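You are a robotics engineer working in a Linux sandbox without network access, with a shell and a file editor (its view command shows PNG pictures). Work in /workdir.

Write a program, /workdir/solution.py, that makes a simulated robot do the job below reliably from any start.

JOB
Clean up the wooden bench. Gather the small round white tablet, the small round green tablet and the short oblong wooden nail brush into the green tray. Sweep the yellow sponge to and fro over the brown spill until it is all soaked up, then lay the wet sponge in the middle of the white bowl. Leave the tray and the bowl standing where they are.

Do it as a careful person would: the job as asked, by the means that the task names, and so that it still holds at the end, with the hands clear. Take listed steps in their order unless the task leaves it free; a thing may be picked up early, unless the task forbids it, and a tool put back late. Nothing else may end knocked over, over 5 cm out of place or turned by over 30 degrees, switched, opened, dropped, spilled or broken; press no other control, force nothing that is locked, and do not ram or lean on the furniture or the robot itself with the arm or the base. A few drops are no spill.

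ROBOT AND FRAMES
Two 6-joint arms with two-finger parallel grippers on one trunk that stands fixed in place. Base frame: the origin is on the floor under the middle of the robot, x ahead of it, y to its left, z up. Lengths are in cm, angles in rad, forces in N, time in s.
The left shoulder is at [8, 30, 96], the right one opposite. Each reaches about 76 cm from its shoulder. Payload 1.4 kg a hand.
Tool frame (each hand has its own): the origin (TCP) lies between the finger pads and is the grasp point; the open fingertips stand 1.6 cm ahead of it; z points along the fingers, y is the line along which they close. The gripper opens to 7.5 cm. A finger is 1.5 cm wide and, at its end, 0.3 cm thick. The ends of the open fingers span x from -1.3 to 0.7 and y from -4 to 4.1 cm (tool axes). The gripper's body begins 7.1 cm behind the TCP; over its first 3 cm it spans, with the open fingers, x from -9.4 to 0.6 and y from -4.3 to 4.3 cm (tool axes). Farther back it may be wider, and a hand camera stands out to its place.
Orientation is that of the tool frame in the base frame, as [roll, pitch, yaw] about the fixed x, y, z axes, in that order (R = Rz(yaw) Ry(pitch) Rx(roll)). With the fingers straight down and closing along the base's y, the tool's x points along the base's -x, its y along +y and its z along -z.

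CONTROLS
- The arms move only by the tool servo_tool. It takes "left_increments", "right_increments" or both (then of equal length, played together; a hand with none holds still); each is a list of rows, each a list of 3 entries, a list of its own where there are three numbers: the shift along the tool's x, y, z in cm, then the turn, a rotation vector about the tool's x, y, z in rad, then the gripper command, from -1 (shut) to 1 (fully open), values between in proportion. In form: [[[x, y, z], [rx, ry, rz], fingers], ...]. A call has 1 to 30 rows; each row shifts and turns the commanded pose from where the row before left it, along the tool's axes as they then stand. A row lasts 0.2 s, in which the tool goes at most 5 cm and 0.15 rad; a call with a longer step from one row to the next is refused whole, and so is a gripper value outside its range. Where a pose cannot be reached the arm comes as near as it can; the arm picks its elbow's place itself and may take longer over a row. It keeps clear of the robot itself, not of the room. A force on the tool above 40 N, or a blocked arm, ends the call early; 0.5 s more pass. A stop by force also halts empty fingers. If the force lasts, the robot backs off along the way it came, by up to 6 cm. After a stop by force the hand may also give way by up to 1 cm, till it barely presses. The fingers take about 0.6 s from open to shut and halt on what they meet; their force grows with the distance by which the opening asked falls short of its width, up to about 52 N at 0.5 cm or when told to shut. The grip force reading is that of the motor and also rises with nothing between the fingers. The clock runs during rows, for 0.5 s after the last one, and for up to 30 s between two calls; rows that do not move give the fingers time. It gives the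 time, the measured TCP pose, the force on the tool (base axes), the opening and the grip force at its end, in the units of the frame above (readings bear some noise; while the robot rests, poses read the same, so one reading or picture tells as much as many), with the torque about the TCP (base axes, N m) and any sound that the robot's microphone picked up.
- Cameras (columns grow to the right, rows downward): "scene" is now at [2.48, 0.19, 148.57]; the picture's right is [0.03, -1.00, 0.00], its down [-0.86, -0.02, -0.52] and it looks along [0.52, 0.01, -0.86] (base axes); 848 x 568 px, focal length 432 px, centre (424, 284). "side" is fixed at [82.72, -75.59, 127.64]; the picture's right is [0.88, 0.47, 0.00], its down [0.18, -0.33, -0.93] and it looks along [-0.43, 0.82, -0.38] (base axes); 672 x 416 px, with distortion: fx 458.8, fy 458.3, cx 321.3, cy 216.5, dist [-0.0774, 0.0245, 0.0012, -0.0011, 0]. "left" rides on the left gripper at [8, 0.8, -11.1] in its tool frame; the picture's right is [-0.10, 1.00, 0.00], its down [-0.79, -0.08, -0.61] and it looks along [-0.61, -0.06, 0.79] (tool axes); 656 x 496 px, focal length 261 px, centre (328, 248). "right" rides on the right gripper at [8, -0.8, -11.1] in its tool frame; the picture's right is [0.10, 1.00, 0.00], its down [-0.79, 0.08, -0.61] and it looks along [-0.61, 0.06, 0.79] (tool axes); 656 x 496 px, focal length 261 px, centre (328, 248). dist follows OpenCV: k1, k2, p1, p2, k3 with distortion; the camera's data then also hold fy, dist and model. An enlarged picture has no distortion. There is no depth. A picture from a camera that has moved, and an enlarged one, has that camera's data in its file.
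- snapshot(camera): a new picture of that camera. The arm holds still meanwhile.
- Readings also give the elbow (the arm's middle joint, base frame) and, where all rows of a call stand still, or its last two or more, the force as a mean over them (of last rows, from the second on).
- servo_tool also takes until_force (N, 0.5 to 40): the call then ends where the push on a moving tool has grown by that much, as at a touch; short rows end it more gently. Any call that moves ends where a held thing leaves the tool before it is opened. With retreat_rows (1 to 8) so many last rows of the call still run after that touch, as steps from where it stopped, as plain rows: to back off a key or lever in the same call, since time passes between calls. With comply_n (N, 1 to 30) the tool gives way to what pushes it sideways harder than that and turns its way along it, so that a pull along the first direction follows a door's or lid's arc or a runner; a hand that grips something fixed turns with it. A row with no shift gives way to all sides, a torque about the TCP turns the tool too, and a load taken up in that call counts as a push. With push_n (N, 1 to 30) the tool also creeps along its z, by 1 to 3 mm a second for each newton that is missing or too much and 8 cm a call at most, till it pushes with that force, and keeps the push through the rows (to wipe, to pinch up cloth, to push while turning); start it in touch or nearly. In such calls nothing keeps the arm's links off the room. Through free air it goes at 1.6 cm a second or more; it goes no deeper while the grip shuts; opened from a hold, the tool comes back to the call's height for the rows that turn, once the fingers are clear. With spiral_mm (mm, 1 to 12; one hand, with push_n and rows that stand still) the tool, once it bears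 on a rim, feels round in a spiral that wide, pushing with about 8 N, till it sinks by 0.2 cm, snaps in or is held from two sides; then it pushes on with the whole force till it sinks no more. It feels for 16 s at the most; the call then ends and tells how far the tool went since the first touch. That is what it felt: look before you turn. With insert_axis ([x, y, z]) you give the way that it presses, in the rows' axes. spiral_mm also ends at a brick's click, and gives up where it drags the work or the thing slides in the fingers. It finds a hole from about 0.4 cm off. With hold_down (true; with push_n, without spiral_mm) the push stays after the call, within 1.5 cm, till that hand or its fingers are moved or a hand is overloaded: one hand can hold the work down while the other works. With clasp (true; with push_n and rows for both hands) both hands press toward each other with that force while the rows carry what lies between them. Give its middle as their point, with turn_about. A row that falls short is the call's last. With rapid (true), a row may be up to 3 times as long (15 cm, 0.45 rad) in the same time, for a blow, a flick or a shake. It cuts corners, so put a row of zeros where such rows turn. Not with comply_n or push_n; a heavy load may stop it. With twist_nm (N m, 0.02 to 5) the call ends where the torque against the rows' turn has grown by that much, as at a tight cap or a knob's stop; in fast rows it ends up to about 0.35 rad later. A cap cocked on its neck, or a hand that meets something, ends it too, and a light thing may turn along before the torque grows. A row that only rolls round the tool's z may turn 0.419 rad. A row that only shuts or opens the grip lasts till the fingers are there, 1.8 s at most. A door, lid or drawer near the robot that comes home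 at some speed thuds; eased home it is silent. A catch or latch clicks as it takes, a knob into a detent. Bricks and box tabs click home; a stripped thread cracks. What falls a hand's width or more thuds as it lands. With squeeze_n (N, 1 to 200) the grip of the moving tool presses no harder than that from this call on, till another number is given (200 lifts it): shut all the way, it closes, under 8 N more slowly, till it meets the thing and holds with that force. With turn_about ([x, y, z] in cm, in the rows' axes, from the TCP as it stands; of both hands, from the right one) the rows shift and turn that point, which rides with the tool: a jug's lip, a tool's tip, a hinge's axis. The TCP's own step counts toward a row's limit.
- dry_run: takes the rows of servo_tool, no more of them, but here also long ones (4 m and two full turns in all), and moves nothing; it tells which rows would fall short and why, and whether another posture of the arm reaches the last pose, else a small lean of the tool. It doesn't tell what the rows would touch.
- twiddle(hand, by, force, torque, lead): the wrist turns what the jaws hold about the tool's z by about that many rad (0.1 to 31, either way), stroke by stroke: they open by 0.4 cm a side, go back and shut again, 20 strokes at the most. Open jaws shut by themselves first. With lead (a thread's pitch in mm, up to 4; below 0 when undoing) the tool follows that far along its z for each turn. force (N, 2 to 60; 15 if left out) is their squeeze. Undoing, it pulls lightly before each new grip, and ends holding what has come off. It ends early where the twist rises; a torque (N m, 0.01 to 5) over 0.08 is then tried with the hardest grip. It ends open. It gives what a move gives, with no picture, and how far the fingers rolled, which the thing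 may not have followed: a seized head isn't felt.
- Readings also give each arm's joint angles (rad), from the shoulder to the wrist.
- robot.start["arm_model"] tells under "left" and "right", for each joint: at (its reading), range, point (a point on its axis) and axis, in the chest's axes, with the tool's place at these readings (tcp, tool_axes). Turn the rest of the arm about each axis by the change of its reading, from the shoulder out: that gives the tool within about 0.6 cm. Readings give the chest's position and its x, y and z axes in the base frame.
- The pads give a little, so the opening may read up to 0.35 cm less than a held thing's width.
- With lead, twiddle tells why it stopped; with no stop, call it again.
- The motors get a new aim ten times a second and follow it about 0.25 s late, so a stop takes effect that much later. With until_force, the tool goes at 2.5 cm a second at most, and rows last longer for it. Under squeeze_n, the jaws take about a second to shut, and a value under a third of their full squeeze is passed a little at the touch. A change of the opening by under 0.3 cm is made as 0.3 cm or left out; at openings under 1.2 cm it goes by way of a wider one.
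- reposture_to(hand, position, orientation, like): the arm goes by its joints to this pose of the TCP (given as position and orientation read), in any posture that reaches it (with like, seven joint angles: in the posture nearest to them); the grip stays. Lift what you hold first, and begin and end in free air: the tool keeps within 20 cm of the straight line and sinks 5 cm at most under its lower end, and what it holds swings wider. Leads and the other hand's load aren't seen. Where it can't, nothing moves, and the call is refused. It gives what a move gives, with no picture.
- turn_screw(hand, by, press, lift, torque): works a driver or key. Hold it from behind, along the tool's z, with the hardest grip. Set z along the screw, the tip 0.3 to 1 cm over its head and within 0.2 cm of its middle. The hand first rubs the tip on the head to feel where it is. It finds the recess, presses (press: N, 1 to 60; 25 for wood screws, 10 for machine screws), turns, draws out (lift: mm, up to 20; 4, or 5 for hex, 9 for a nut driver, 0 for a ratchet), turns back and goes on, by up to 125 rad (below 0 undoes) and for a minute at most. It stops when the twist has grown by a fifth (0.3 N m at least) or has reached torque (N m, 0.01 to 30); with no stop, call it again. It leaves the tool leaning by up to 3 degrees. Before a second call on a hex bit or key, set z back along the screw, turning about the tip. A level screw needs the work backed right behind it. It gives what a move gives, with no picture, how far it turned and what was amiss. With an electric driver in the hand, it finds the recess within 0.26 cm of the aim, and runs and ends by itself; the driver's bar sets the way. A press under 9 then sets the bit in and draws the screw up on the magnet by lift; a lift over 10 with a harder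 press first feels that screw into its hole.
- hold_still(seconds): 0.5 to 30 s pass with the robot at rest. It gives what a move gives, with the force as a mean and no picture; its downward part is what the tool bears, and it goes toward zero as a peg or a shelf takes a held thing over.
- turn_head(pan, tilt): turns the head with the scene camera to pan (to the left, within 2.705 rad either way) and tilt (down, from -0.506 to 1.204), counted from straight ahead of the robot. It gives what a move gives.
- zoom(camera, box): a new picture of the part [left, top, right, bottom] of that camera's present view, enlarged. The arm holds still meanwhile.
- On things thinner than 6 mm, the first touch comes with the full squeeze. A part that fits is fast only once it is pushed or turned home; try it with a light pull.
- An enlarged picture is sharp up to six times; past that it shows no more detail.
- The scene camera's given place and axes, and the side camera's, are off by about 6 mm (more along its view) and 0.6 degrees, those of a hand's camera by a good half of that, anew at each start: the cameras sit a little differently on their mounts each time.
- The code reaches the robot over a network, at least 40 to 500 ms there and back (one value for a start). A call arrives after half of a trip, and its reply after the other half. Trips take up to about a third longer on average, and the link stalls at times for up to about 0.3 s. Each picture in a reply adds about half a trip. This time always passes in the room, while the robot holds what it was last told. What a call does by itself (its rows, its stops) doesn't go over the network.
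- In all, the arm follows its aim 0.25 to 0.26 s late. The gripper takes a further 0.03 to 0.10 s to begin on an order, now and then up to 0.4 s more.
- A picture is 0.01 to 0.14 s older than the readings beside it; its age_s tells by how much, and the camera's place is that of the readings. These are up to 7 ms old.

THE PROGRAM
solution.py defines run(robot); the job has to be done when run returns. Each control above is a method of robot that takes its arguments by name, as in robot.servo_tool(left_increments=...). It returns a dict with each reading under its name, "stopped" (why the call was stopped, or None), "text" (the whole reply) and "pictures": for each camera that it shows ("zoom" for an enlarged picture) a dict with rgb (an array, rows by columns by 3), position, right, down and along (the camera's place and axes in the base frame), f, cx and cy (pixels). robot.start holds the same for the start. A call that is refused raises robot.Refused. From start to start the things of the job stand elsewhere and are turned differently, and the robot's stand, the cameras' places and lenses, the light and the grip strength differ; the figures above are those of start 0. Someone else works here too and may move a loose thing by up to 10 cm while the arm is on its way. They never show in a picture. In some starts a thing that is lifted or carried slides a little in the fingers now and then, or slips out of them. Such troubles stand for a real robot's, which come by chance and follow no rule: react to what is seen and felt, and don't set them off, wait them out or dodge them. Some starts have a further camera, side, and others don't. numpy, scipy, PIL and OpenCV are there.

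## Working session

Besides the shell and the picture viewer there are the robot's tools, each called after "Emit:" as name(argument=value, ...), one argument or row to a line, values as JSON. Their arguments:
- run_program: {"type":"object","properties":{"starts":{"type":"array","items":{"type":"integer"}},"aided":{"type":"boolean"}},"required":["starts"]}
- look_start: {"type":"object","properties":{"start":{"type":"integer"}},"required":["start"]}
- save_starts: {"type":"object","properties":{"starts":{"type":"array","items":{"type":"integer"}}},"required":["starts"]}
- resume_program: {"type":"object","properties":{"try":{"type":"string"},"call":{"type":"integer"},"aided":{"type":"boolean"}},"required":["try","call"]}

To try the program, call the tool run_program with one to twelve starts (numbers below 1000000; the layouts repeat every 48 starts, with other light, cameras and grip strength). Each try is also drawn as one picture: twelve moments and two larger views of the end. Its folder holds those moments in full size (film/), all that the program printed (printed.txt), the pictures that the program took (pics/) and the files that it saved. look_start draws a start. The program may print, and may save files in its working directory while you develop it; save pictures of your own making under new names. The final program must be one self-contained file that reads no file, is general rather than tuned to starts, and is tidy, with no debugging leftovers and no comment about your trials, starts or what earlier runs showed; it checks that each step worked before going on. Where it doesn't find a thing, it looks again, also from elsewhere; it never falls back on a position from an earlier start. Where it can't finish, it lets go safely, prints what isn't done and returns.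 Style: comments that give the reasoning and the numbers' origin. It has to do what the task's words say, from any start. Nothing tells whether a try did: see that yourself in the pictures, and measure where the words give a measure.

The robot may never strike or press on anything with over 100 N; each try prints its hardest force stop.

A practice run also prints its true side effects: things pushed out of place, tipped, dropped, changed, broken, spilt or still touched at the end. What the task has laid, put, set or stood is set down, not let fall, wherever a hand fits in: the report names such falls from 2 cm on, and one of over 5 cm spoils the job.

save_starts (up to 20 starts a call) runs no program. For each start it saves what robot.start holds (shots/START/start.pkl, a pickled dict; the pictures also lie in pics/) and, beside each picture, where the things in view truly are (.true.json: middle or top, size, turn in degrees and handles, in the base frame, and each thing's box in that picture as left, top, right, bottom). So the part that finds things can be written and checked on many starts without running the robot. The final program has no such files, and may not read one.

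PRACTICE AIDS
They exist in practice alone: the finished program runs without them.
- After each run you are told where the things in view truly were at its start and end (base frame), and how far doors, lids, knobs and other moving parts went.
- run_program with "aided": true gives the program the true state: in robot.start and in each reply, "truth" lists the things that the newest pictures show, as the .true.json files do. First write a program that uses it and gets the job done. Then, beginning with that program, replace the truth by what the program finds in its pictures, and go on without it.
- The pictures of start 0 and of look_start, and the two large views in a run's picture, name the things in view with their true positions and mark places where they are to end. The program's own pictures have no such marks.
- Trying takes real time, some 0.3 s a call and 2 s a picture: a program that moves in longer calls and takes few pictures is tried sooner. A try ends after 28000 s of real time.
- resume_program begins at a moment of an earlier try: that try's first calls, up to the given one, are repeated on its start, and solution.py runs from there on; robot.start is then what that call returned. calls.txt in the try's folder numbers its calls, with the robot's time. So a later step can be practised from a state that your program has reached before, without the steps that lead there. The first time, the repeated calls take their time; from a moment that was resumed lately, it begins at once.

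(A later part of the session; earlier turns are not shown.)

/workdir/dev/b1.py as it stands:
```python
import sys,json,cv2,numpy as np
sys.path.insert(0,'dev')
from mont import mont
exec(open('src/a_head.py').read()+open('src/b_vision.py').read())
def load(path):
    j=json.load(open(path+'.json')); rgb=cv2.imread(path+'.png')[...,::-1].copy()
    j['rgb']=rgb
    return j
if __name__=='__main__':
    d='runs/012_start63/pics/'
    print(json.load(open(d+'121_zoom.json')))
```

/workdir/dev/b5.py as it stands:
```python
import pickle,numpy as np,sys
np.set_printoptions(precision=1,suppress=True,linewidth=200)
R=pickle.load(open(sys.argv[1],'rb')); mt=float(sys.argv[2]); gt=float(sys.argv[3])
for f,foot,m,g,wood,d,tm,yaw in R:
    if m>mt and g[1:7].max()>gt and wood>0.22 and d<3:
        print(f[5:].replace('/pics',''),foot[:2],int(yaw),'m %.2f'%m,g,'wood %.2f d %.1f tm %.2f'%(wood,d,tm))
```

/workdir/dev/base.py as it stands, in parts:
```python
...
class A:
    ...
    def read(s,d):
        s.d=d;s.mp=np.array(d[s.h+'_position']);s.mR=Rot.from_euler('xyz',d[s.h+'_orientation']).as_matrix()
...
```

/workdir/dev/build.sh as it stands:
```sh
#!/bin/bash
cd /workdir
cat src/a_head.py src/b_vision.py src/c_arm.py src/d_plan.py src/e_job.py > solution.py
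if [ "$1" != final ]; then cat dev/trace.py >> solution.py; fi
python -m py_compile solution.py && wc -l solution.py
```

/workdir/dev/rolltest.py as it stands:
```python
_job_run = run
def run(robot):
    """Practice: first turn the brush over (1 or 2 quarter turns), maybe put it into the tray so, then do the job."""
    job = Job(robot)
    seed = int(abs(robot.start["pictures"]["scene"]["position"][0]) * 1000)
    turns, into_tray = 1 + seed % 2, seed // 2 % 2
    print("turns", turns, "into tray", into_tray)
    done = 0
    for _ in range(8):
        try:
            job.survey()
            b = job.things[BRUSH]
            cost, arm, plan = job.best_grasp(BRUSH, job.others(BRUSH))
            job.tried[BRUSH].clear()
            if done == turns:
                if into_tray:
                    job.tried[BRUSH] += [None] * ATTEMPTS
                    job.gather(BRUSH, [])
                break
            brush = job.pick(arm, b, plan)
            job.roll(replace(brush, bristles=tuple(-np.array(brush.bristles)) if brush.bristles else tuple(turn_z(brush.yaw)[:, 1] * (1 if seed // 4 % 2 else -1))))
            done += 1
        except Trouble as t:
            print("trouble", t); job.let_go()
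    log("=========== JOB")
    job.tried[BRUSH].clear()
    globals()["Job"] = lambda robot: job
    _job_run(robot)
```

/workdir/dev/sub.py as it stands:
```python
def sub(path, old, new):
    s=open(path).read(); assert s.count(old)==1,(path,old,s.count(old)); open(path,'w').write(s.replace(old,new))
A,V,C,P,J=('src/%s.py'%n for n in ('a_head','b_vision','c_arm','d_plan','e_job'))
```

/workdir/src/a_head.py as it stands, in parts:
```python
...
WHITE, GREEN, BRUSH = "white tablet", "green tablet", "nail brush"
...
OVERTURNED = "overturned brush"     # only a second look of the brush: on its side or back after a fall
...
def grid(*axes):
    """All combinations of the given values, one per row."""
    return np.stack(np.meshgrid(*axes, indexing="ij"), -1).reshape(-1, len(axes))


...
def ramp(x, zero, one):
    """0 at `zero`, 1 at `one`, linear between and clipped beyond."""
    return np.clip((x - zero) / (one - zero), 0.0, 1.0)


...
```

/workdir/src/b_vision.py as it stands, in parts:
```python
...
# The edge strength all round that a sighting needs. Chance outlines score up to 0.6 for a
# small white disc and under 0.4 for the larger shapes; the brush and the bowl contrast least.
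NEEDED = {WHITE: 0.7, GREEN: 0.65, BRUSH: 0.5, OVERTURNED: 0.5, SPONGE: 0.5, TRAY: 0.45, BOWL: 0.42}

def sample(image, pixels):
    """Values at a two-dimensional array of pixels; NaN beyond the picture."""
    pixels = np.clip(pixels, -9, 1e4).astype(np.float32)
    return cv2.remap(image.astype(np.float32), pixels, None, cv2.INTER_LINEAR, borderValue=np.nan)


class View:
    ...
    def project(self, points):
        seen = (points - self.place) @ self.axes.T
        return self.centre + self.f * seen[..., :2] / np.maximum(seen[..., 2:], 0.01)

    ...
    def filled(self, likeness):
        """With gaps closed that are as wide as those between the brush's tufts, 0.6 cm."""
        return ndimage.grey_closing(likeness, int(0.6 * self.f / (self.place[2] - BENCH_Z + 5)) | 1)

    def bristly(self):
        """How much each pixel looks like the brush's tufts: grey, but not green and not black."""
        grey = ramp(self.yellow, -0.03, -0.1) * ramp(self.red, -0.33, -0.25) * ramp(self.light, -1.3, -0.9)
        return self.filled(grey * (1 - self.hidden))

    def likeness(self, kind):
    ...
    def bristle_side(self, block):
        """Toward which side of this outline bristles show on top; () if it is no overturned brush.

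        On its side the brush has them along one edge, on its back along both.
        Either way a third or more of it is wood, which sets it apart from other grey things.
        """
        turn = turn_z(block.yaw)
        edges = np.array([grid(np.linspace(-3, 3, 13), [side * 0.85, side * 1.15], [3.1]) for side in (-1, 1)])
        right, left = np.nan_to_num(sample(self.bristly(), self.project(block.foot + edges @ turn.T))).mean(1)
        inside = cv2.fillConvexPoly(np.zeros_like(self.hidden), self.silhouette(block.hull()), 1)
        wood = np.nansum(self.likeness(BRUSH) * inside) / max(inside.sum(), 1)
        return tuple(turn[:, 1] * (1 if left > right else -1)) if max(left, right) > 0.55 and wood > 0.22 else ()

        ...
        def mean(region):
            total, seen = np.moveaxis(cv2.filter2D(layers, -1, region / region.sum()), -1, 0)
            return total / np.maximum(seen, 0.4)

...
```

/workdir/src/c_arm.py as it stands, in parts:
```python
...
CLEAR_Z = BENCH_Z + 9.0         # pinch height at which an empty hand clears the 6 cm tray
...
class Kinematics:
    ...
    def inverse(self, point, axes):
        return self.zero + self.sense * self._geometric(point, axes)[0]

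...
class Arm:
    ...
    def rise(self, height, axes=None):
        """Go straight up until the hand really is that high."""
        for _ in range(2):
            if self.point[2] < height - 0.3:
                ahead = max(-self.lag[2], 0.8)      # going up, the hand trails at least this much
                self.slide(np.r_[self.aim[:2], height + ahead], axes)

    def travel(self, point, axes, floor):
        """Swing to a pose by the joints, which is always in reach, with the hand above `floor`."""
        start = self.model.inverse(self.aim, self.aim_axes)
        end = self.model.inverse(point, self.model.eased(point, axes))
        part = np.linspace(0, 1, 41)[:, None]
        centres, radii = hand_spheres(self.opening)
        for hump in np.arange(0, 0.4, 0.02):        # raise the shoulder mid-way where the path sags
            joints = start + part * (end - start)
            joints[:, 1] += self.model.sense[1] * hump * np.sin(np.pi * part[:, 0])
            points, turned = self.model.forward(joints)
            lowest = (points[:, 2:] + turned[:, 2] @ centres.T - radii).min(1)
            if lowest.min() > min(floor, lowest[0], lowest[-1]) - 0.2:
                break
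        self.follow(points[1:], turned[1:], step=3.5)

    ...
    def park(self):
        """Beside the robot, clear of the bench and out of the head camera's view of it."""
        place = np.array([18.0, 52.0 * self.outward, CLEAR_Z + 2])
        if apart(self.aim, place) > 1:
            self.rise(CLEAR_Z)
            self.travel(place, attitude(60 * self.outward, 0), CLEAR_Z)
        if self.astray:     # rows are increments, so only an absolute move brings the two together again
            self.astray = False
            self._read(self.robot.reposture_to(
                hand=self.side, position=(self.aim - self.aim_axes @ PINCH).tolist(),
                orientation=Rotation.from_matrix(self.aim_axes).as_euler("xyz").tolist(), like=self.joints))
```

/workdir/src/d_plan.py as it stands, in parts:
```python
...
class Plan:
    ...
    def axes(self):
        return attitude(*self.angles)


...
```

View /workdir/dev/a.png

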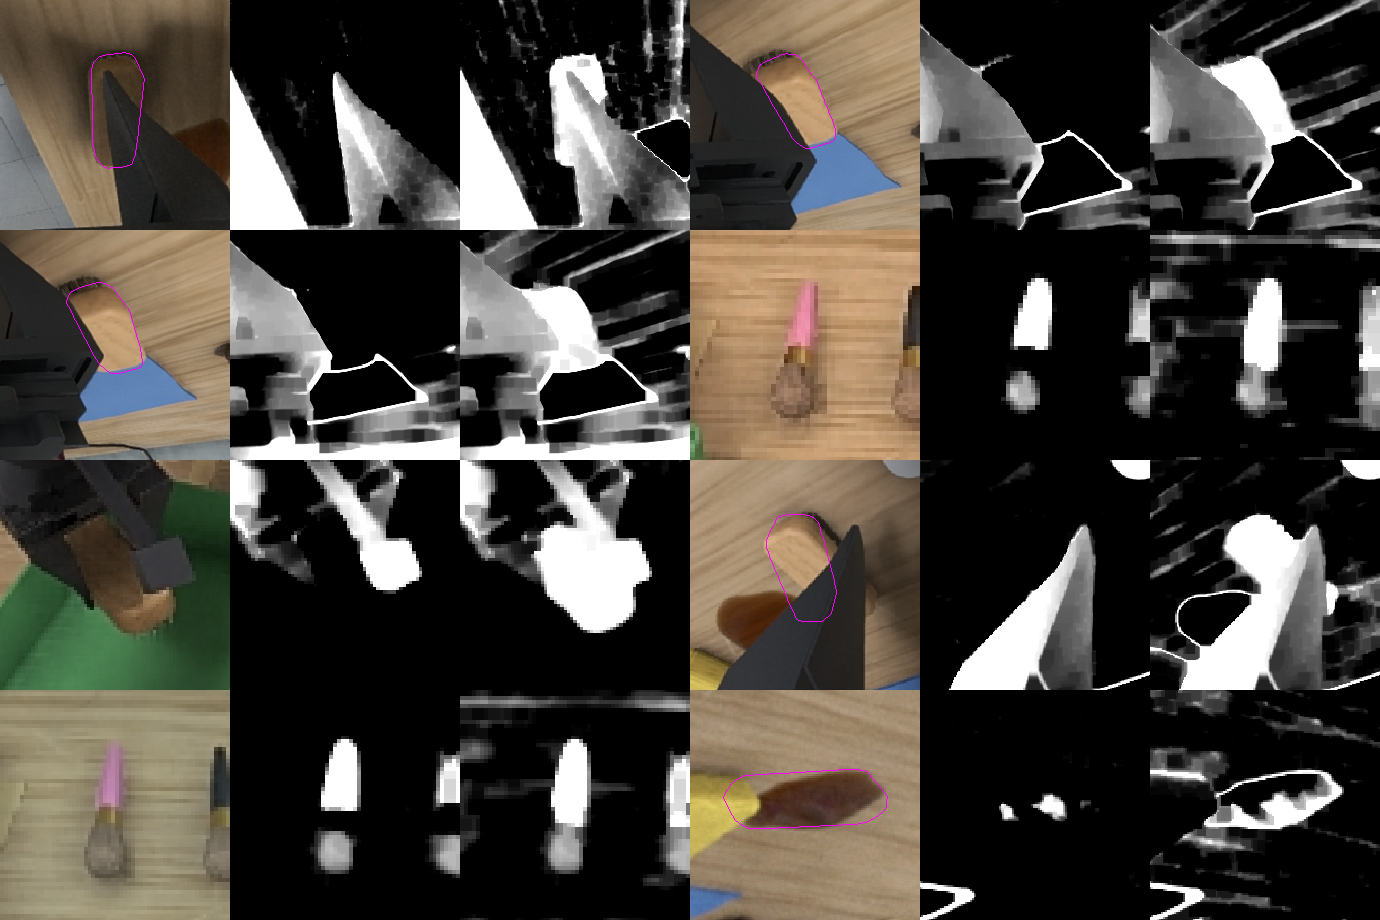

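```bash
cd /workdir && python - <<'EOF'
import sys; sys.path.insert(0,'dev')
from sub import *
sub(V,'''        """How much each pixel looks like the brush's tufts: grey, but not green and not black."""
        grey = ramp(self.yellow, -0.03, -0.1) * ramp(self.red, -0.33, -0.25) * ramp(self.light, -1.3, -0.9)
        return self.filled(grey * (1 - self.hidden))
''','''        """How much each pixel looks like the brush's tufts: grey, but not green, pink or black."""
        grey = ramp(self.yellow, -0.03, -0.1) * ramp(self.red, -0.33, -0.25) * ramp(self.red, 0.08, 0.02)
        return self.filled(grey * ramp(self.light, -1.3, -0.9) * (1 - self.hidden))
''')
sub(V,'''# small white disc and under 0.4 for the larger shapes; the brush and the bowl contrast least.
NEEDED = {WHITE: 0.7, GREEN: 0.65, BRUSH: 0.5, OVERTURNED: 0.5,''','''# small white disc and under 0.4 for the larger shapes; the brush, above all its ragged
# tufts, and the bowl contrast least.
NEEDED = {WHITE: 0.7, GREEN: 0.65, BRUSH: 0.5, OVERTURNED: 0.4,''')
sub(V,'''        edges = np.array([grid(np.linspace(-3, 3, 13), [side * 0.85, side * 1.15], [3.1]) for side in (-1, 1)])
        right, left = np.nan_to_num(sample(self.bristly(), self.project(block.foot + edges @ turn.T))).mean(1)
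''','''        lines = grid(np.linspace(-3, 3, 13), [-1.45, -1.15, -0.85, 0.85, 1.15, 1.45], [3.1])
        grey = sample(self.bristly(), self.project(block.foot + lines.reshape(13, 6, 3) @ turn.T))
        right, left = np.nan_to_num(grey).mean(0).reshape(2, 3).max(1)
''')
sub(C,'''        """Swing to a pose by the joints, which is always in reach, with the hand above `floor`."""
        start = self.model.inverse(self.aim, self.aim_axes)
''','''        """Swing to a pose by the joints, which is always in reach, with the hand above `floor`."""
        # Of a canted hand the lower finger and the body hang below the pinch point, by up to 4.3 cm.
        self.rise(floor + 4.3 * abs(self.axes[2, 1]))
        point = np.r_[point[:2], max(point[2], floor + 4.3 * abs(axes[2, 1]))]
        start = self.model.inverse(self.aim, self.aim_axes)
''')
sub(C,'''            self.rise(CLEAR_Z)
            self.travel(place,''','''            self.travel(place,''')
EOF
python dev/b3.py; python dev/b5.py dev/pos.pkl 0.4 0.3 | head -150
```

```text
/pics/105_left (array([ 45.66, -21.1 ,  87.25]), array([ 1. ,  0.1, -0. ])) (array([ 45.66, -21.1 ,  87.25]), np.float64(0.51)) [0.  0.5 0.9 0.6 0.  0.  0.  0.  0.  0.  0. ]
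/pics/111_left (array([ 45.67, -21.37,  87.17]), array([ 1. ,  0.1, -0. ])) (array([ 45.67, -21.37,  87.17]), np.float64(0.49)) [0.  0.5 0.8 0.4 0.  0.  0.  0.  0.  0.  0. ]
pics/123_right (array([ 44.85, -21.83,  86.43]), array([ 1., -0., -0.])) (array([ 44.85, -21.83,  86.43]), np.float64(0.53)) [0.  0.4 0.7 0.  0.  0.  0.  0.  0.  0.  0.1]
pics/135_right (array([ 44.75, -20.  ,  86.38]), array([ 1., -0., -0.])) (array([ 44.75, -20.  ,  86.38]), np.float64(0.58)) [0.1 0.7 0.5 0.  0.  0.  0.  0.  0.  0.  0. ]
/pics/063_left (array([53.17,  5.76, 87.06]), array([ 0.8,  0.6, -0. ])) (array([53.17,  5.76, 87.06]), np.float64(0.56)) [0.  0.6 1.  1.  0.  0.  0.  0.  0.  0.  0. ]
/pics/066_left (array([53.49,  5.78, 86.59]), array([ 0.8,  0.6, -0. ])) (array([53.49,  5.78, 86.59]), np.float64(0.5)) [0.  0.5 1.  1.  0.  0.  0.  0.  0.  0.  0. ]
/pics/076_left (array([53.25,  5.69, 86.89]), array([ 0.8,  0.6, -0. ])) (array([53.25,  5.69, 86.89]), np.float64(0.53)) [0.  0.8 1.  1.  0.  0.  0.  0.  0.  0.  0. ]
/pics/079_left (array([53.53,  5.72, 86.33]), array([ 0.8,  0.6, -0. ])) (array([53.53,  5.72, 86.33]), np.float64(0.44)) [0.  0.8 1.  0.9 0.2 0.  0.  0.  0.  0.  0. ]
013_start0/051_scene.png [48.5 14. ] 89 m 0.79 [0.1 0.6 0.9 0.7 0.  0.  0.  0. ] wood 0.71 d 1.1 tm 0.86
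013_start0/052_zoom.png [48.5 14. ] 89 m 0.63 [0.  0.7 1.  1.  0.  0.  0.  0. ] wood 0.75 d 1.0 tm 0.86
013_start0/052_zoom.png [48.5 14. ] 89 m 0.62 [0.  0.7 1.  1.  0.  0.  0.  0. ] wood 0.75 d 1.0 tm 0.86
013_start0/055_left.png [47.8 15.1] 92 m 0.68 [0. 1. 1. 1. 0. 0. 0. 0.] wood 0.50 d -1.0 tm 0.00
013_start0/058_left.png [47.8 14.9] 94 m 0.60 [0.7 1.  1.  1.  0.  0.  0.  0. ] wood 0.57 d -1.0 tm 0.00
013_start0/112_scene.png [46.7  8.7] 143 m 0.86 [0.1 0.7 1.  1.  0.  0.  0.  0. ] wood 0.64 d 0.8 tm 0.63
014_start101/047_scene.png [53.1  5.4] 115 m 0.69 [0.1 0.3 0.3 0.1 0.  0.  0.  0. ] wood 0.75 d 1.0 tm 0.90
014_start101/050_left.png [53.3  5.4] 112 m 0.70 [0.  0.9 0.9 0.9 0.  0.  0.  0. ] wood 0.59 d -1.0 tm 0.00
014_start101/052_left.png [53.2  5.7] 112 m 0.71 [0.  0.9 0.9 0.7 0.  0.  0.  0. ] wood 0.57 d -1.0 tm 0.00
014_start101/073_scene.png [52.2 32.9] 0 m 0.73 [0.  0.  0.  0.  0.4 0.8 0.2 0. ] wood 0.59 d 1.0 tm 0.57
014_start101/097_scene.png [52.3 32.8] 0 m 0.77 [0.  0.  0.  0.  0.1 0.4 0.1 0. ] wood 0.66 d 0.8 tm 0.72
014_start101/110_scene.png [52.3 33.1] 4 m 0.73 [0.  0.  0.  0.  0.8 0.6 0.1 0. ] wood 0.60 d 1.2 tm 0.55
014_start101/125_scene.png [52.4 33.1] 5 m 0.62 [0.4 0.4 0.3 0.3 0.8 0.8 0.3 0.3] wood 0.46 d -1.0 tm 0.00
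014_start101/125_scene.png [78.7 14.8] 9 m 0.51 [0.  0.  0.2 0.6 0.7 0.6 0.3 0.1] wood 0.28 d -1.0 tm 0.00
014_start101/136_scene.png [52.3 33.1] 3 m 0.75 [0.  0.  0.  0.  0.8 0.7 0.1 0. ] wood 0.61 d 1.1 tm 0.57
014_start101/138_left.png [51.4 33.3] 0 m 0.79 [0. 0. 0. 0. 1. 1. 1. 0.] wood 0.63 d -1.0 tm 0.00
014_start101/140_left.png [51.3 33.2] 0 m 0.77 [0.  0.  0.  0.  1.  0.9 0.9 0. ] wood 0.62 d -1.0 tm 0.00
014_start101/205_scene.png [52.  34.4] 2 m 0.79 [0.  0.  0.  0.  0.  0.  0.4 0.5] wood 0.86 d 0.7 tm 0.88
014_start101/246_scene.png [52.  34.4] 2 m 0.79 [0.  0.  0.  0.  0.  0.  0.4 0.5] wood 0.86 d 0.7 tm 0.88
014_start101/281_scene.png [52.  34.4] 2 m 0.79 [0.  0.  0.  0.  0.  0.  0.4 0.5] wood 0.86 d 0.7 tm 0.89
014_start105/105_left.png [ 45.7 -21.1] 95 m 0.51 [0.1 0.8 0.9 0.7 0.  0.  0.  0. ] wood 0.55 d -1.0 tm 0.00
014_start105/111_left.png [ 45.7 -21.4] 95 m 0.49 [0.1 0.7 0.9 0.5 0.  0.  0.  0. ] wood 0.57 d -1.0 tm 0.00
014_start105/111_left.png [ 45.5 -20.1] 95 m 0.40 [0.3 0.9 1.  0.7 0.  0.  0.  0. ] wood 0.47 d -1.0 tm 0.00
014_start105/117_left.png [ 45.7 -21.2] 95 m 0.50 [0.1 0.6 0.7 0.7 0.  0.  0.  0. ] wood 0.54 d -1.0 tm 0.00
014_start105/123_right.png [ 44.9 -21.8] 88 m 0.52 [0.1 0.7 0.6 0.  0.  0.  0.  0. ] wood 0.72 d -1.0 tm 0.00
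014_start105/129_left.png [ 45.6 -21.2] 96 m 0.48 [0.  0.7 0.8 0.5 0.  0.  0.  0. ] wood 0.58 d -1.0 tm 0.00
014_start105/129_left.png [ 45.6 -21.2] 96 m 0.48 [0.  0.7 0.8 0.5 0.  0.  0.  0. ] wood 0.58 d -1.0 tm 0.00
014_start105/135_right.png [ 44.7 -20. ] 88 m 0.58 [0.5 0.8 0.2 0.  0.  0.  0.  0. ] wood 0.81 d -1.0 tm 0.00
014_start105/140_right.png [ 45.  -21.9] 89 m 0.58 [0.3 0.9 0.9 0.1 0.  0.  0.  0. ] wood 0.72 d -1.0 tm 0.00
014_start105/146_right.png [ 44.7 -21.7] 88 m 0.44 [0.3 0.6 0.8 0.  0.  0.  0.  0. ] wood 0.70 d -1.0 tm 0.00
014_start105/151_zoom.png [ 46.  -19.8] 89 m 0.55 [0.  0.1 0.7 0.  0.  0.  0.  0. ] wood 0.88 d 0.8 tm 0.91
014_start105/185_zoom.png [ 46.  -19.8] 90 m 0.69 [0.  0.2 0.7 0.  0.  0.  0.  0. ] wood 0.88 d 0.8 tm 0.90
014_start105/203_zoom.png [ 46.  -19.8] 90 m 0.72 [0.  0.1 0.7 0.  0.  0.  0.  0. ] wood 0.88 d 0.8 tm 0.91
014_start111/060_scene.png [53.4  5.6] 128 m 0.77 [0.2 0.5 0.3 0.  0.  0.  0.  0. ] wood 0.81 d 0.9 tm 0.88
014_start111/063_left.png [53.2  5.8] 128 m 0.56 [0.1 0.9 1.  1.  0.  0.  0.  0. ] wood 0.63 d -1.0 tm 0.00
014_start111/066_left.png [53.5  5.8] 128 m 0.50 [0. 1. 1. 1. 0. 0. 0. 0.] wood 0.60 d -1.0 tm 0.00
014_start111/073_scene.png [53.4  5.6] 129 m 0.76 [0.2 0.4 0.2 0.  0.  0.  0.  0. ] wood 0.81 d 0.9 tm 0.88
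014_start111/076_left.png [53.3  5.7] 129 m 0.53 [0.2 1.  1.  1.  0.  0.  0.  0. ] wood 0.65 d 1.3 tm 0.51
014_start111/079_left.png [53.5  5.7] 130 m 0.44 [0.2 1.  1.  0.9 0.  0.  0.  0. ] wood 0.61 d -1.0 tm 0.00
014_start111/084_scene.png [53.4  5.6] 128 m 0.77 [0.2 0.5 0.2 0.  0.  0.  0.  0. ] wood 0.81 d 0.9 tm 0.89
014_start111/086_left.png [53.1  5.8] 129 m 0.55 [0. 1. 1. 1. 0. 0. 0. 0.] wood 0.63 d 1.3 tm 0.50
014_start111/090_left.png [53.6  5.7] 129 m 0.51 [0.2 1.  1.  1.  0.  0.  0.  0. ] wood 0.61 d -1.0 tm 0.00
014_start111/095_scene.png [53.4  5.6] 128 m 0.76 [0.2 0.5 0.2 0.  0.  0.  0.  0. ] wood 0.81 d 0.9 tm 0.88
014_start111/097_left.png [53.2  5.8] 129 m 0.57 [0.1 1.  1.  1.  0.  0.  0.  0. ] wood 0.64 d -1.0 tm 0.00
014_start111/101_left.png [53.5  5.7] 129 m 0.54 [0.2 1.  1.  1.  0.  0.  0.  0. ] wood 0.62 d -1.0 tm 0.00
014_start111/110_scene.png [58.7 44.9] 14 m 0.77 [0.  0.  0.2 0.2 0.6 0.9 0.7 0.3] wood 0.65 d 1.5 tm 0.80
014_start111/120_scene.png [52.7 39.9] 18 m 0.68 [0.  0.  0.  0.  1.  1.  0.5 0. ] wood 0.55 d -1.0 tm 0.00
014_start111/120_scene.png [78.7 15.3] 3 m 0.41 [0.  0.  0.  0.1 0.8 0.8 0.6 0. ] wood 0.33 d -1.0 tm 0.00
014_start111/136_scene.png [52.7 39.9] 18 m 0.74 [0.  0.  0.  0.  1.  1.  0.3 0. ] wood 0.58 d -1.0 tm 0.00
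014_start111/136_scene.png [79.  15.3] 2 m 0.40 [0.  0.  0.  0.1 0.8 0.9 0.6 0. ] wood 0.34 d -1.0 tm 0.00
014_start111/148_scene.png [52.7 40.1] 17 m 0.70 [0.  0.  0.  0.  1.  1.  0.3 0. ] wood 0.56 d -1.0 tm 0.00
014_start111/166_scene.png [52.7 40.1] 17 m 0.68 [0.  0.  0.  0.  1.  1.  0.4 0. ] wood 0.55 d -1.0 tm 0.00
014_start111/177_scene.png [52.7 40.1] 17 m 0.71 [0.  0.  0.  0.  1.  1.  0.3 0. ] wood 0.56 d -1.0 tm 0.00
014_start111/192_scene.png [52.8 40. ] 20 m 0.77 [0.  0.  0.  0.  0.9 1.  0.4 0. ] wood 0.64 d -1.0 tm 0.00
014_start111/192_scene.png [79.2 15.8] 13 m 0.45 [0.  0.1 0.5 0.8 0.6 0.4 0.1 0. ] wood 0.37 d -1.0 tm 0.00
014_start111/204_scene.png [52.8 40.4] 17 m 0.73 [0.  0.  0.  0.  1.  1.  0.3 0. ] wood 0.59 d -1.0 tm 0.00
014_start111/204_scene.png [79.1 15.4] 1 m 0.42 [0.  0.  0.  0.2 0.9 0.9 0.6 0. ] wood 0.34 d -1.0 tm 0.00
014_start111/206_left.png [51.2 39.7] 14 m 0.80 [0.  0.  0.  0.  1.  1.  1.  0.1] wood 0.62 d -1.0 tm 0.00
014_start111/209_left.png [51.2 39.5] 14 m 0.78 [0. 0. 0. 0. 1. 1. 1. 0.] wood 0.61 d -1.0 tm 0.00
014_start111/228_scene.png [52.9 15.2] 67 m 0.83 [0.1 0.6 1.  1.  0.9 0.3 0.  0. ] wood 0.45 d 1.0 tm 0.54
014_start111/230_left.png [52.5 14.7] 67 m 0.62 [0.  0.1 0.5 0.7 0.7 0.  0.  0. ] wood 0.40 d 0.0 tm 0.63
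014_start111/233_left.png [52.5 14.5] 66 m 0.59 [0.  0.1 0.5 0.9 0.9 0.2 0.  0. ] wood 0.38 d 0.1 tm 0.66
014_start111/252_scene.png [47.6  7.7] 128 m 0.83 [0.  0.3 0.8 1.  0.9 0.5 0.1 0. ] wood 0.40 d 0.7 tm 0.52
014_start111/254_left.png [47.6  7.8] 126 m 0.64 [0.  0.  0.1 0.9 1.  0.5 0.  0. ] wood 0.41 d 0.2 tm 0.71
014_start111/257_left.png [47.6  7.5] 125 m 0.69 [0.  0.  0.  1.  1.  0.8 0.1 0. ] wood 0.41 d 0.1 tm 0.67
014_start111/276_scene.png [47.8 16.9] 143 m 0.77 [0.  0.  0.  0.  0.  0.1 0.9 1. ] wood 0.51 d -1.0 tm 0.00
014_start111/276_scene.png [78.8 15.3] 2 m 0.40 [0.  0.  0.  0.1 0.8 0.8 0.6 0. ] wood 0.33 d -1.0 tm 0.00
014_start111/277_zoom.png [47.8 16.7] 145 m 0.61 [0.  0.  0.  0.  0.  0.4 1.  1. ] wood 0.53 d -1.0 tm 0.00
014_start111/278_zoom.png [47.8 16.8] 145 m 0.64 [0.  0.  0.  0.  0.  0.4 1.  1. ] wood 0.53 d -1.0 tm 0.00
014_start111/281_scene.png [47.2 17. ] 143 m 0.76 [0.  0.  0.  0.  0.  0.2 1.  1. ] wood 0.50 d -1.0 tm 0.00
014_start111/281_scene.png [78.3 16.6] 6 m 0.46 [0.2 0.9 0.9 0.9 0.  0.  0.  0. ] wood 0.32 d -1.0 tm 0.00
014_start111/283_scene.png [47.8 16.4] 144 m 0.75 [0.  0.  0.  0.  0.  0.1 0.9 1. ] wood 0.52 d -1.0 tm 0.00
014_start111/285_left.png [46.  16.4] 144 m 0.62 [0.  0.  0.  0.  0.  0.1 0.5 0. ] wood 0.69 d 2.6 tm 0.54
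014_start111/285_left.png [46.  16.6] 141 m 0.56 [0.  0.  0.  0.  0.  0.1 0.4 0.1] wood 0.71 d 2.4 tm 0.54
014_start111/289_left.png [47.1 16.6] 143 m 0.61 [0.  0.  0.  0.  0.5 0.9 0.8 0.1] wood 0.72 d 0.9 tm 0.50
014_start111/293_left.png [47.  16.3] 141 m 0.51 [0. 0. 0. 0. 1. 1. 1. 0.] wood 0.66 d -1.0 tm 0.00
014_start111/298_scene.png [47.7 16.9] 144 m 0.76 [0.  0.  0.  0.  0.  0.1 1.  1. ] wood 0.50 d -1.0 tm 0.00
014_start111/298_scene.png [79.1 16. ] 13 m 0.48 [0.  0.2 0.7 0.9 0.4 0.3 0.  0. ] wood 0.34 d -1.0 tm 0.00
014_start111/299_zoom.png [47.8 16.7] 145 m 0.60 [0.  0.  0.  0.  0.  0.3 1.  1. ] wood 0.53 d -1.0 tm 0.00
014_start111/300_zoom.png [47.8 16.8] 145 m 0.65 [0.  0.  0.  0.  0.  0.3 1.  1. ] wood 0.53 d -1.0 tm 0.00
014_start111/303_scene.png [47.2 17. ] 144 m 0.77 [0.  0.  0.  0.  0.  0.1 1.  1. ] wood 0.50 d -1.0 tm 0.00
014_start111/303_scene.png [78.1 16.2] 10 m 0.47 [0.  0.2 0.8 0.9 0.4 0.1 0.  0. ] wood 0.30 d -1.0 tm 0.00
014_start111/305_scene.png [47.8 16.3] 144 m 0.76 [0.  0.  0.  0.  0.  0.1 0.9 1. ] wood 0.52 d -1.0 tm 0.00
014_start111/305_scene.png [79.7 15.9] 8 m 0.43 [0.4 1.  1.  1.  0.  0.  0.  0. ] wood 0.32 d -1.0 tm 0.00
014_start111/307_left.png [46.  16.3] 144 m 0.64 [0.  0.  0.  0.  0.  0.2 0.4 0. ] wood 0.70 d 2.6 tm 0.57
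014_start111/307_left.png [46.  16.5] 141 m 0.59 [0.  0.  0.  0.  0.  0.1 0.4 0.1] wood 0.71 d 2.4 tm 0.57
014_start111/311_left.png [47.2 16.4] 141 m 0.48 [0.  0.  0.  0.  0.5 0.9 0.7 0.1] wood 0.74 d 1.2 tm 0.53
014_start111/313_left.png [47.1 16.5] 142 m 0.53 [0.  0.  0.  0.  0.5 0.9 0.8 0.1] wood 0.72 d 1.1 tm 0.54
014_start114/038_scene.png [45.5  8.9] 128 m 0.79 [0.  0.3 0.7 0.7 0.  0.  0.  0. ] wood 0.67 d 1.0 tm 0.88
014_start114/040_scene.png [45.5  8.9] 128 m 0.80 [0.  0.3 0.7 0.7 0.  0.  0.  0. ] wood 0.68 d 1.0 tm 0.88
014_start114/064_scene.png [45.5  8.9] 128 m 0.79 [0.  0.3 0.8 0.7 0.  0.  0.  0. ] wood 0.68 d 1.0 tm 0.88
014_start114/078_scene.png [45.5  8.9] 128 m 0.80 [0.  0.3 0.8 0.7 0.  0.  0.  0. ] wood 0.68 d 1.0 tm 0.88
014_start114/123_scene.png [45.5  8.9] 129 m 0.80 [0.  0.3 0.8 0.7 0.  0.  0.  0. ] wood 0.68 d 1.0 tm 0.88
014_start114/135_scene.png [45.5  8.9] 128 m 0.78 [0.  0.3 0.7 0.7 0.  0.  0.  0. ] wood 0.68 d 1.0 tm 0.88
014_start114/137_left.png [44.4  9. ] 128 m 0.67 [0.1 0.9 0.9 0.9 0.  0.  0.  0. ] wood 0.55 d -1.0 tm 0.00
014_start114/140_left.png [44.4  8.9] 128 m 0.67 [0.  0.9 0.9 0.9 0.  0.  0.  0. ] wood 0.56 d -1.0 tm 0.00
014_start98/044_scene.png [49.5 -1.7] 9 m 0.81 [0.8 1.  1.  0.4 0.  0.  0.  0. ] wood 0.69 d 1.0 tm 0.50
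014_start98/047_left.png [50.  -2.7] 5 m 0.64 [0.1 0.9 1.  1.  0.  0.  0.  0. ] wood 0.65 d -1.0 tm 0.00
014_start98/047_left.png [50.  -2.7] 4 m 0.62 [0.  0.9 0.9 1.  0.  0.  0.  0. ] wood 0.65 d -1.0 tm 0.00
014_start98/051_left.png [49.8 -2.7] 5 m 0.60 [0.  0.8 0.9 0.9 0.  0.  0.  0. ] wood 0.63 d -1.0 tm 0.00
014_start98/051_left.png [51.2 -2.7] 10 m 0.49 [0.4 0.8 0.9 0.8 0.  0.  0.  0. ] wood 0.64 d -1.0 tm 0.00
014_start98/064_scene.png [56.7 49.8] 14 m 0.63 [0.5 0.5 0.2 0.  0.  0.  0.  0. ] wood 0.60 d 1.4 tm 0.60
014_start98/075_scene.png [51.9 44.8] 15 m 0.86 [1.  1.  1.  0.1 0.  0.  0.  0. ] wood 0.57 d 0.6 tm 0.52
014_start98/097_scene.png [51.9 44.8] 16 m 0.87 [1.  1.  0.9 0.  0.  0.  0.  0. ] wood 0.59 d 0.7 tm 0.54
014_start98/108_scene.png [51.9 44.8] 15 m 0.86 [1.  1.  1.  0.1 0.  0.  0.  0. ] wood 0.57 d 0.7 tm 0.53
014_start98/118_left.png [ 53.8 -16.7] 15 m 0.56 [0.  0.  0.  0.  0.3 0.5 0.6 0.6] wood 0.25 d -1.0 tm 0.00
014_start98/118_left.png [ 56.1 -16.4] 191 m 0.51 [0.6 0.6 0.4 0.3 0.  0.  0.  0. ] wood 0.23 d -1.0 tm 0.00
014_start98/123_scene.png [51.9 44.8] 15 m 0.85 [1.  1.  1.  0.1 0.  0.  0.  0. ] wood 0.57 d 0.7 tm 0.53
014_start98/133_scene.png [51.9 44.8] 15 m 0.84 [1.  1.  1.  0.2 0.  0.  0.  0. ] wood 0.57 d 0.6 tm 0.52
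014_start98/135_left.png [52.5 44.9] 14 m 0.77 [0. 1. 1. 1. 0. 0. 0. 0.] wood 0.63 d -1.0 tm 0.00
014_start98/139_left.png [52.4 44.8] 13 m 0.76 [0. 1. 1. 1. 0. 0. 0. 0.] wood 0.64 d -1.0 tm 0.00
014_start98/199_scene.png [50.7 45.8] 165 m 0.78 [0.5 0.5 0.3 0.  0.  0.  0.  0. ] wood 0.84 d 0.8 tm 0.88
014_start98/199_scene.png [51.5 46.8] 128 m 0.45 [0.2 0.3 0.4 0.4 0.4 0.3 0.2 0.1] wood 0.61 d 2.0 tm 0.88
014_start98/240_scene.png [50.7 45.8] 164 m 0.78 [0.5 0.5 0.3 0.  0.  0.  0.  0. ] wood 0.84 d 0.8 tm 0.88
```

```bash
cd /workdir && python - <<'EOF'
import sys; sys.path.insert(0,'dev')
from sub import *
sub(V,'''        right, left = np.nan_to_num(grey).mean(0).reshape(2, 3).max(1)
''','''        # An upright brush shows some grey under its near edge, so the outermost lines count less.
        right, left = (np.nan_to_num(grey).mean(0) * [0.8, 1, 1, 1, 1, 0.8]).reshape(2, 3).max(1)
''')
s=open('dev/rolltest.py').read()
s=s.replace('''seed = int(abs(robot.start["pictures"]["scene"]["position"][0]) * 1000)''','''seed = int(np.asarray(robot.start["pictures"]["scene"]["rgb"], np.int64).sum()) % 1000''')
open('dev/rolltest.py','w').write(s)
EOF
python dev/b3.py; dev/build.sh && cat dev/rolltest.py >> solution.py
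```

```text
/pics/105_left (array([ 45.66, -21.1 ,  87.25]), array([ 1. ,  0.1, -0. ])) (array([ 45.66, -21.1 ,  87.25]), np.float64(0.51)) [0.  0.5 0.9 0.6 0.  0.  0.  0.  0.  0.  0. ]
/pics/111_left (array([ 45.67, -21.37,  87.17]), array([ 1. ,  0.1, -0. ])) (array([ 45.67, -21.37,  87.17]), np.float64(0.49)) [0.  0.5 0.8 0.4 0.  0.  0.  0.  0.  0.  0. ]
pics/123_right (array([ 44.85, -21.83,  86.43]), array([ 1., -0., -0.])) (array([ 44.85, -21.83,  86.43]), np.float64(0.53)) [0.  0.4 0.7 0.  0.  0.  0.  0.  0.  0.  0.1]
pics/135_right (array([ 44.75, -20.  ,  86.38]), array([ 1., -0., -0.])) (array([ 44.75, -20.  ,  86.38]), np.float64(0.58)) [0.1 0.7 0.5 0.  0.  0.  0.  0.  0.  0.  0. ]
/pics/063_left (array([53.17,  5.76, 87.06]), array([ 0.8,  0.6, -0. ])) (array([53.17,  5.76, 87.06]), np.float64(0.56)) [0.  0.6 1.  1.  0.  0.  0.  0.  0.  0.  0. ]
/pics/066_left (array([53.49,  5.78, 86.59]), array([ 0.8,  0.6, -0. ])) (array([53.49,  5.78, 86.59]), np.float64(0.5)) [0.  0.5 1.  1.  0.  0.  0.  0.  0.  0.  0. ]
/pics/076_left (array([53.25,  5.69, 86.89]), array([ 0.8,  0.6, -0. ])) (array([53.25,  5.69, 86.89]), np.float64(0.53)) [0.  0.8 1.  1.  0.  0.  0.  0.  0.  0.  0. ]
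/pics/079_left (array([53.53,  5.72, 86.33]), array([ 0.8,  0.6, -0. ])) (array([53.53,  5.72, 86.33]), np.float64(0.44)) [0.  0.8 1.  0.9 0.2 0.  0.  0.  0.  0.  0. ]
1287 solution.py
```

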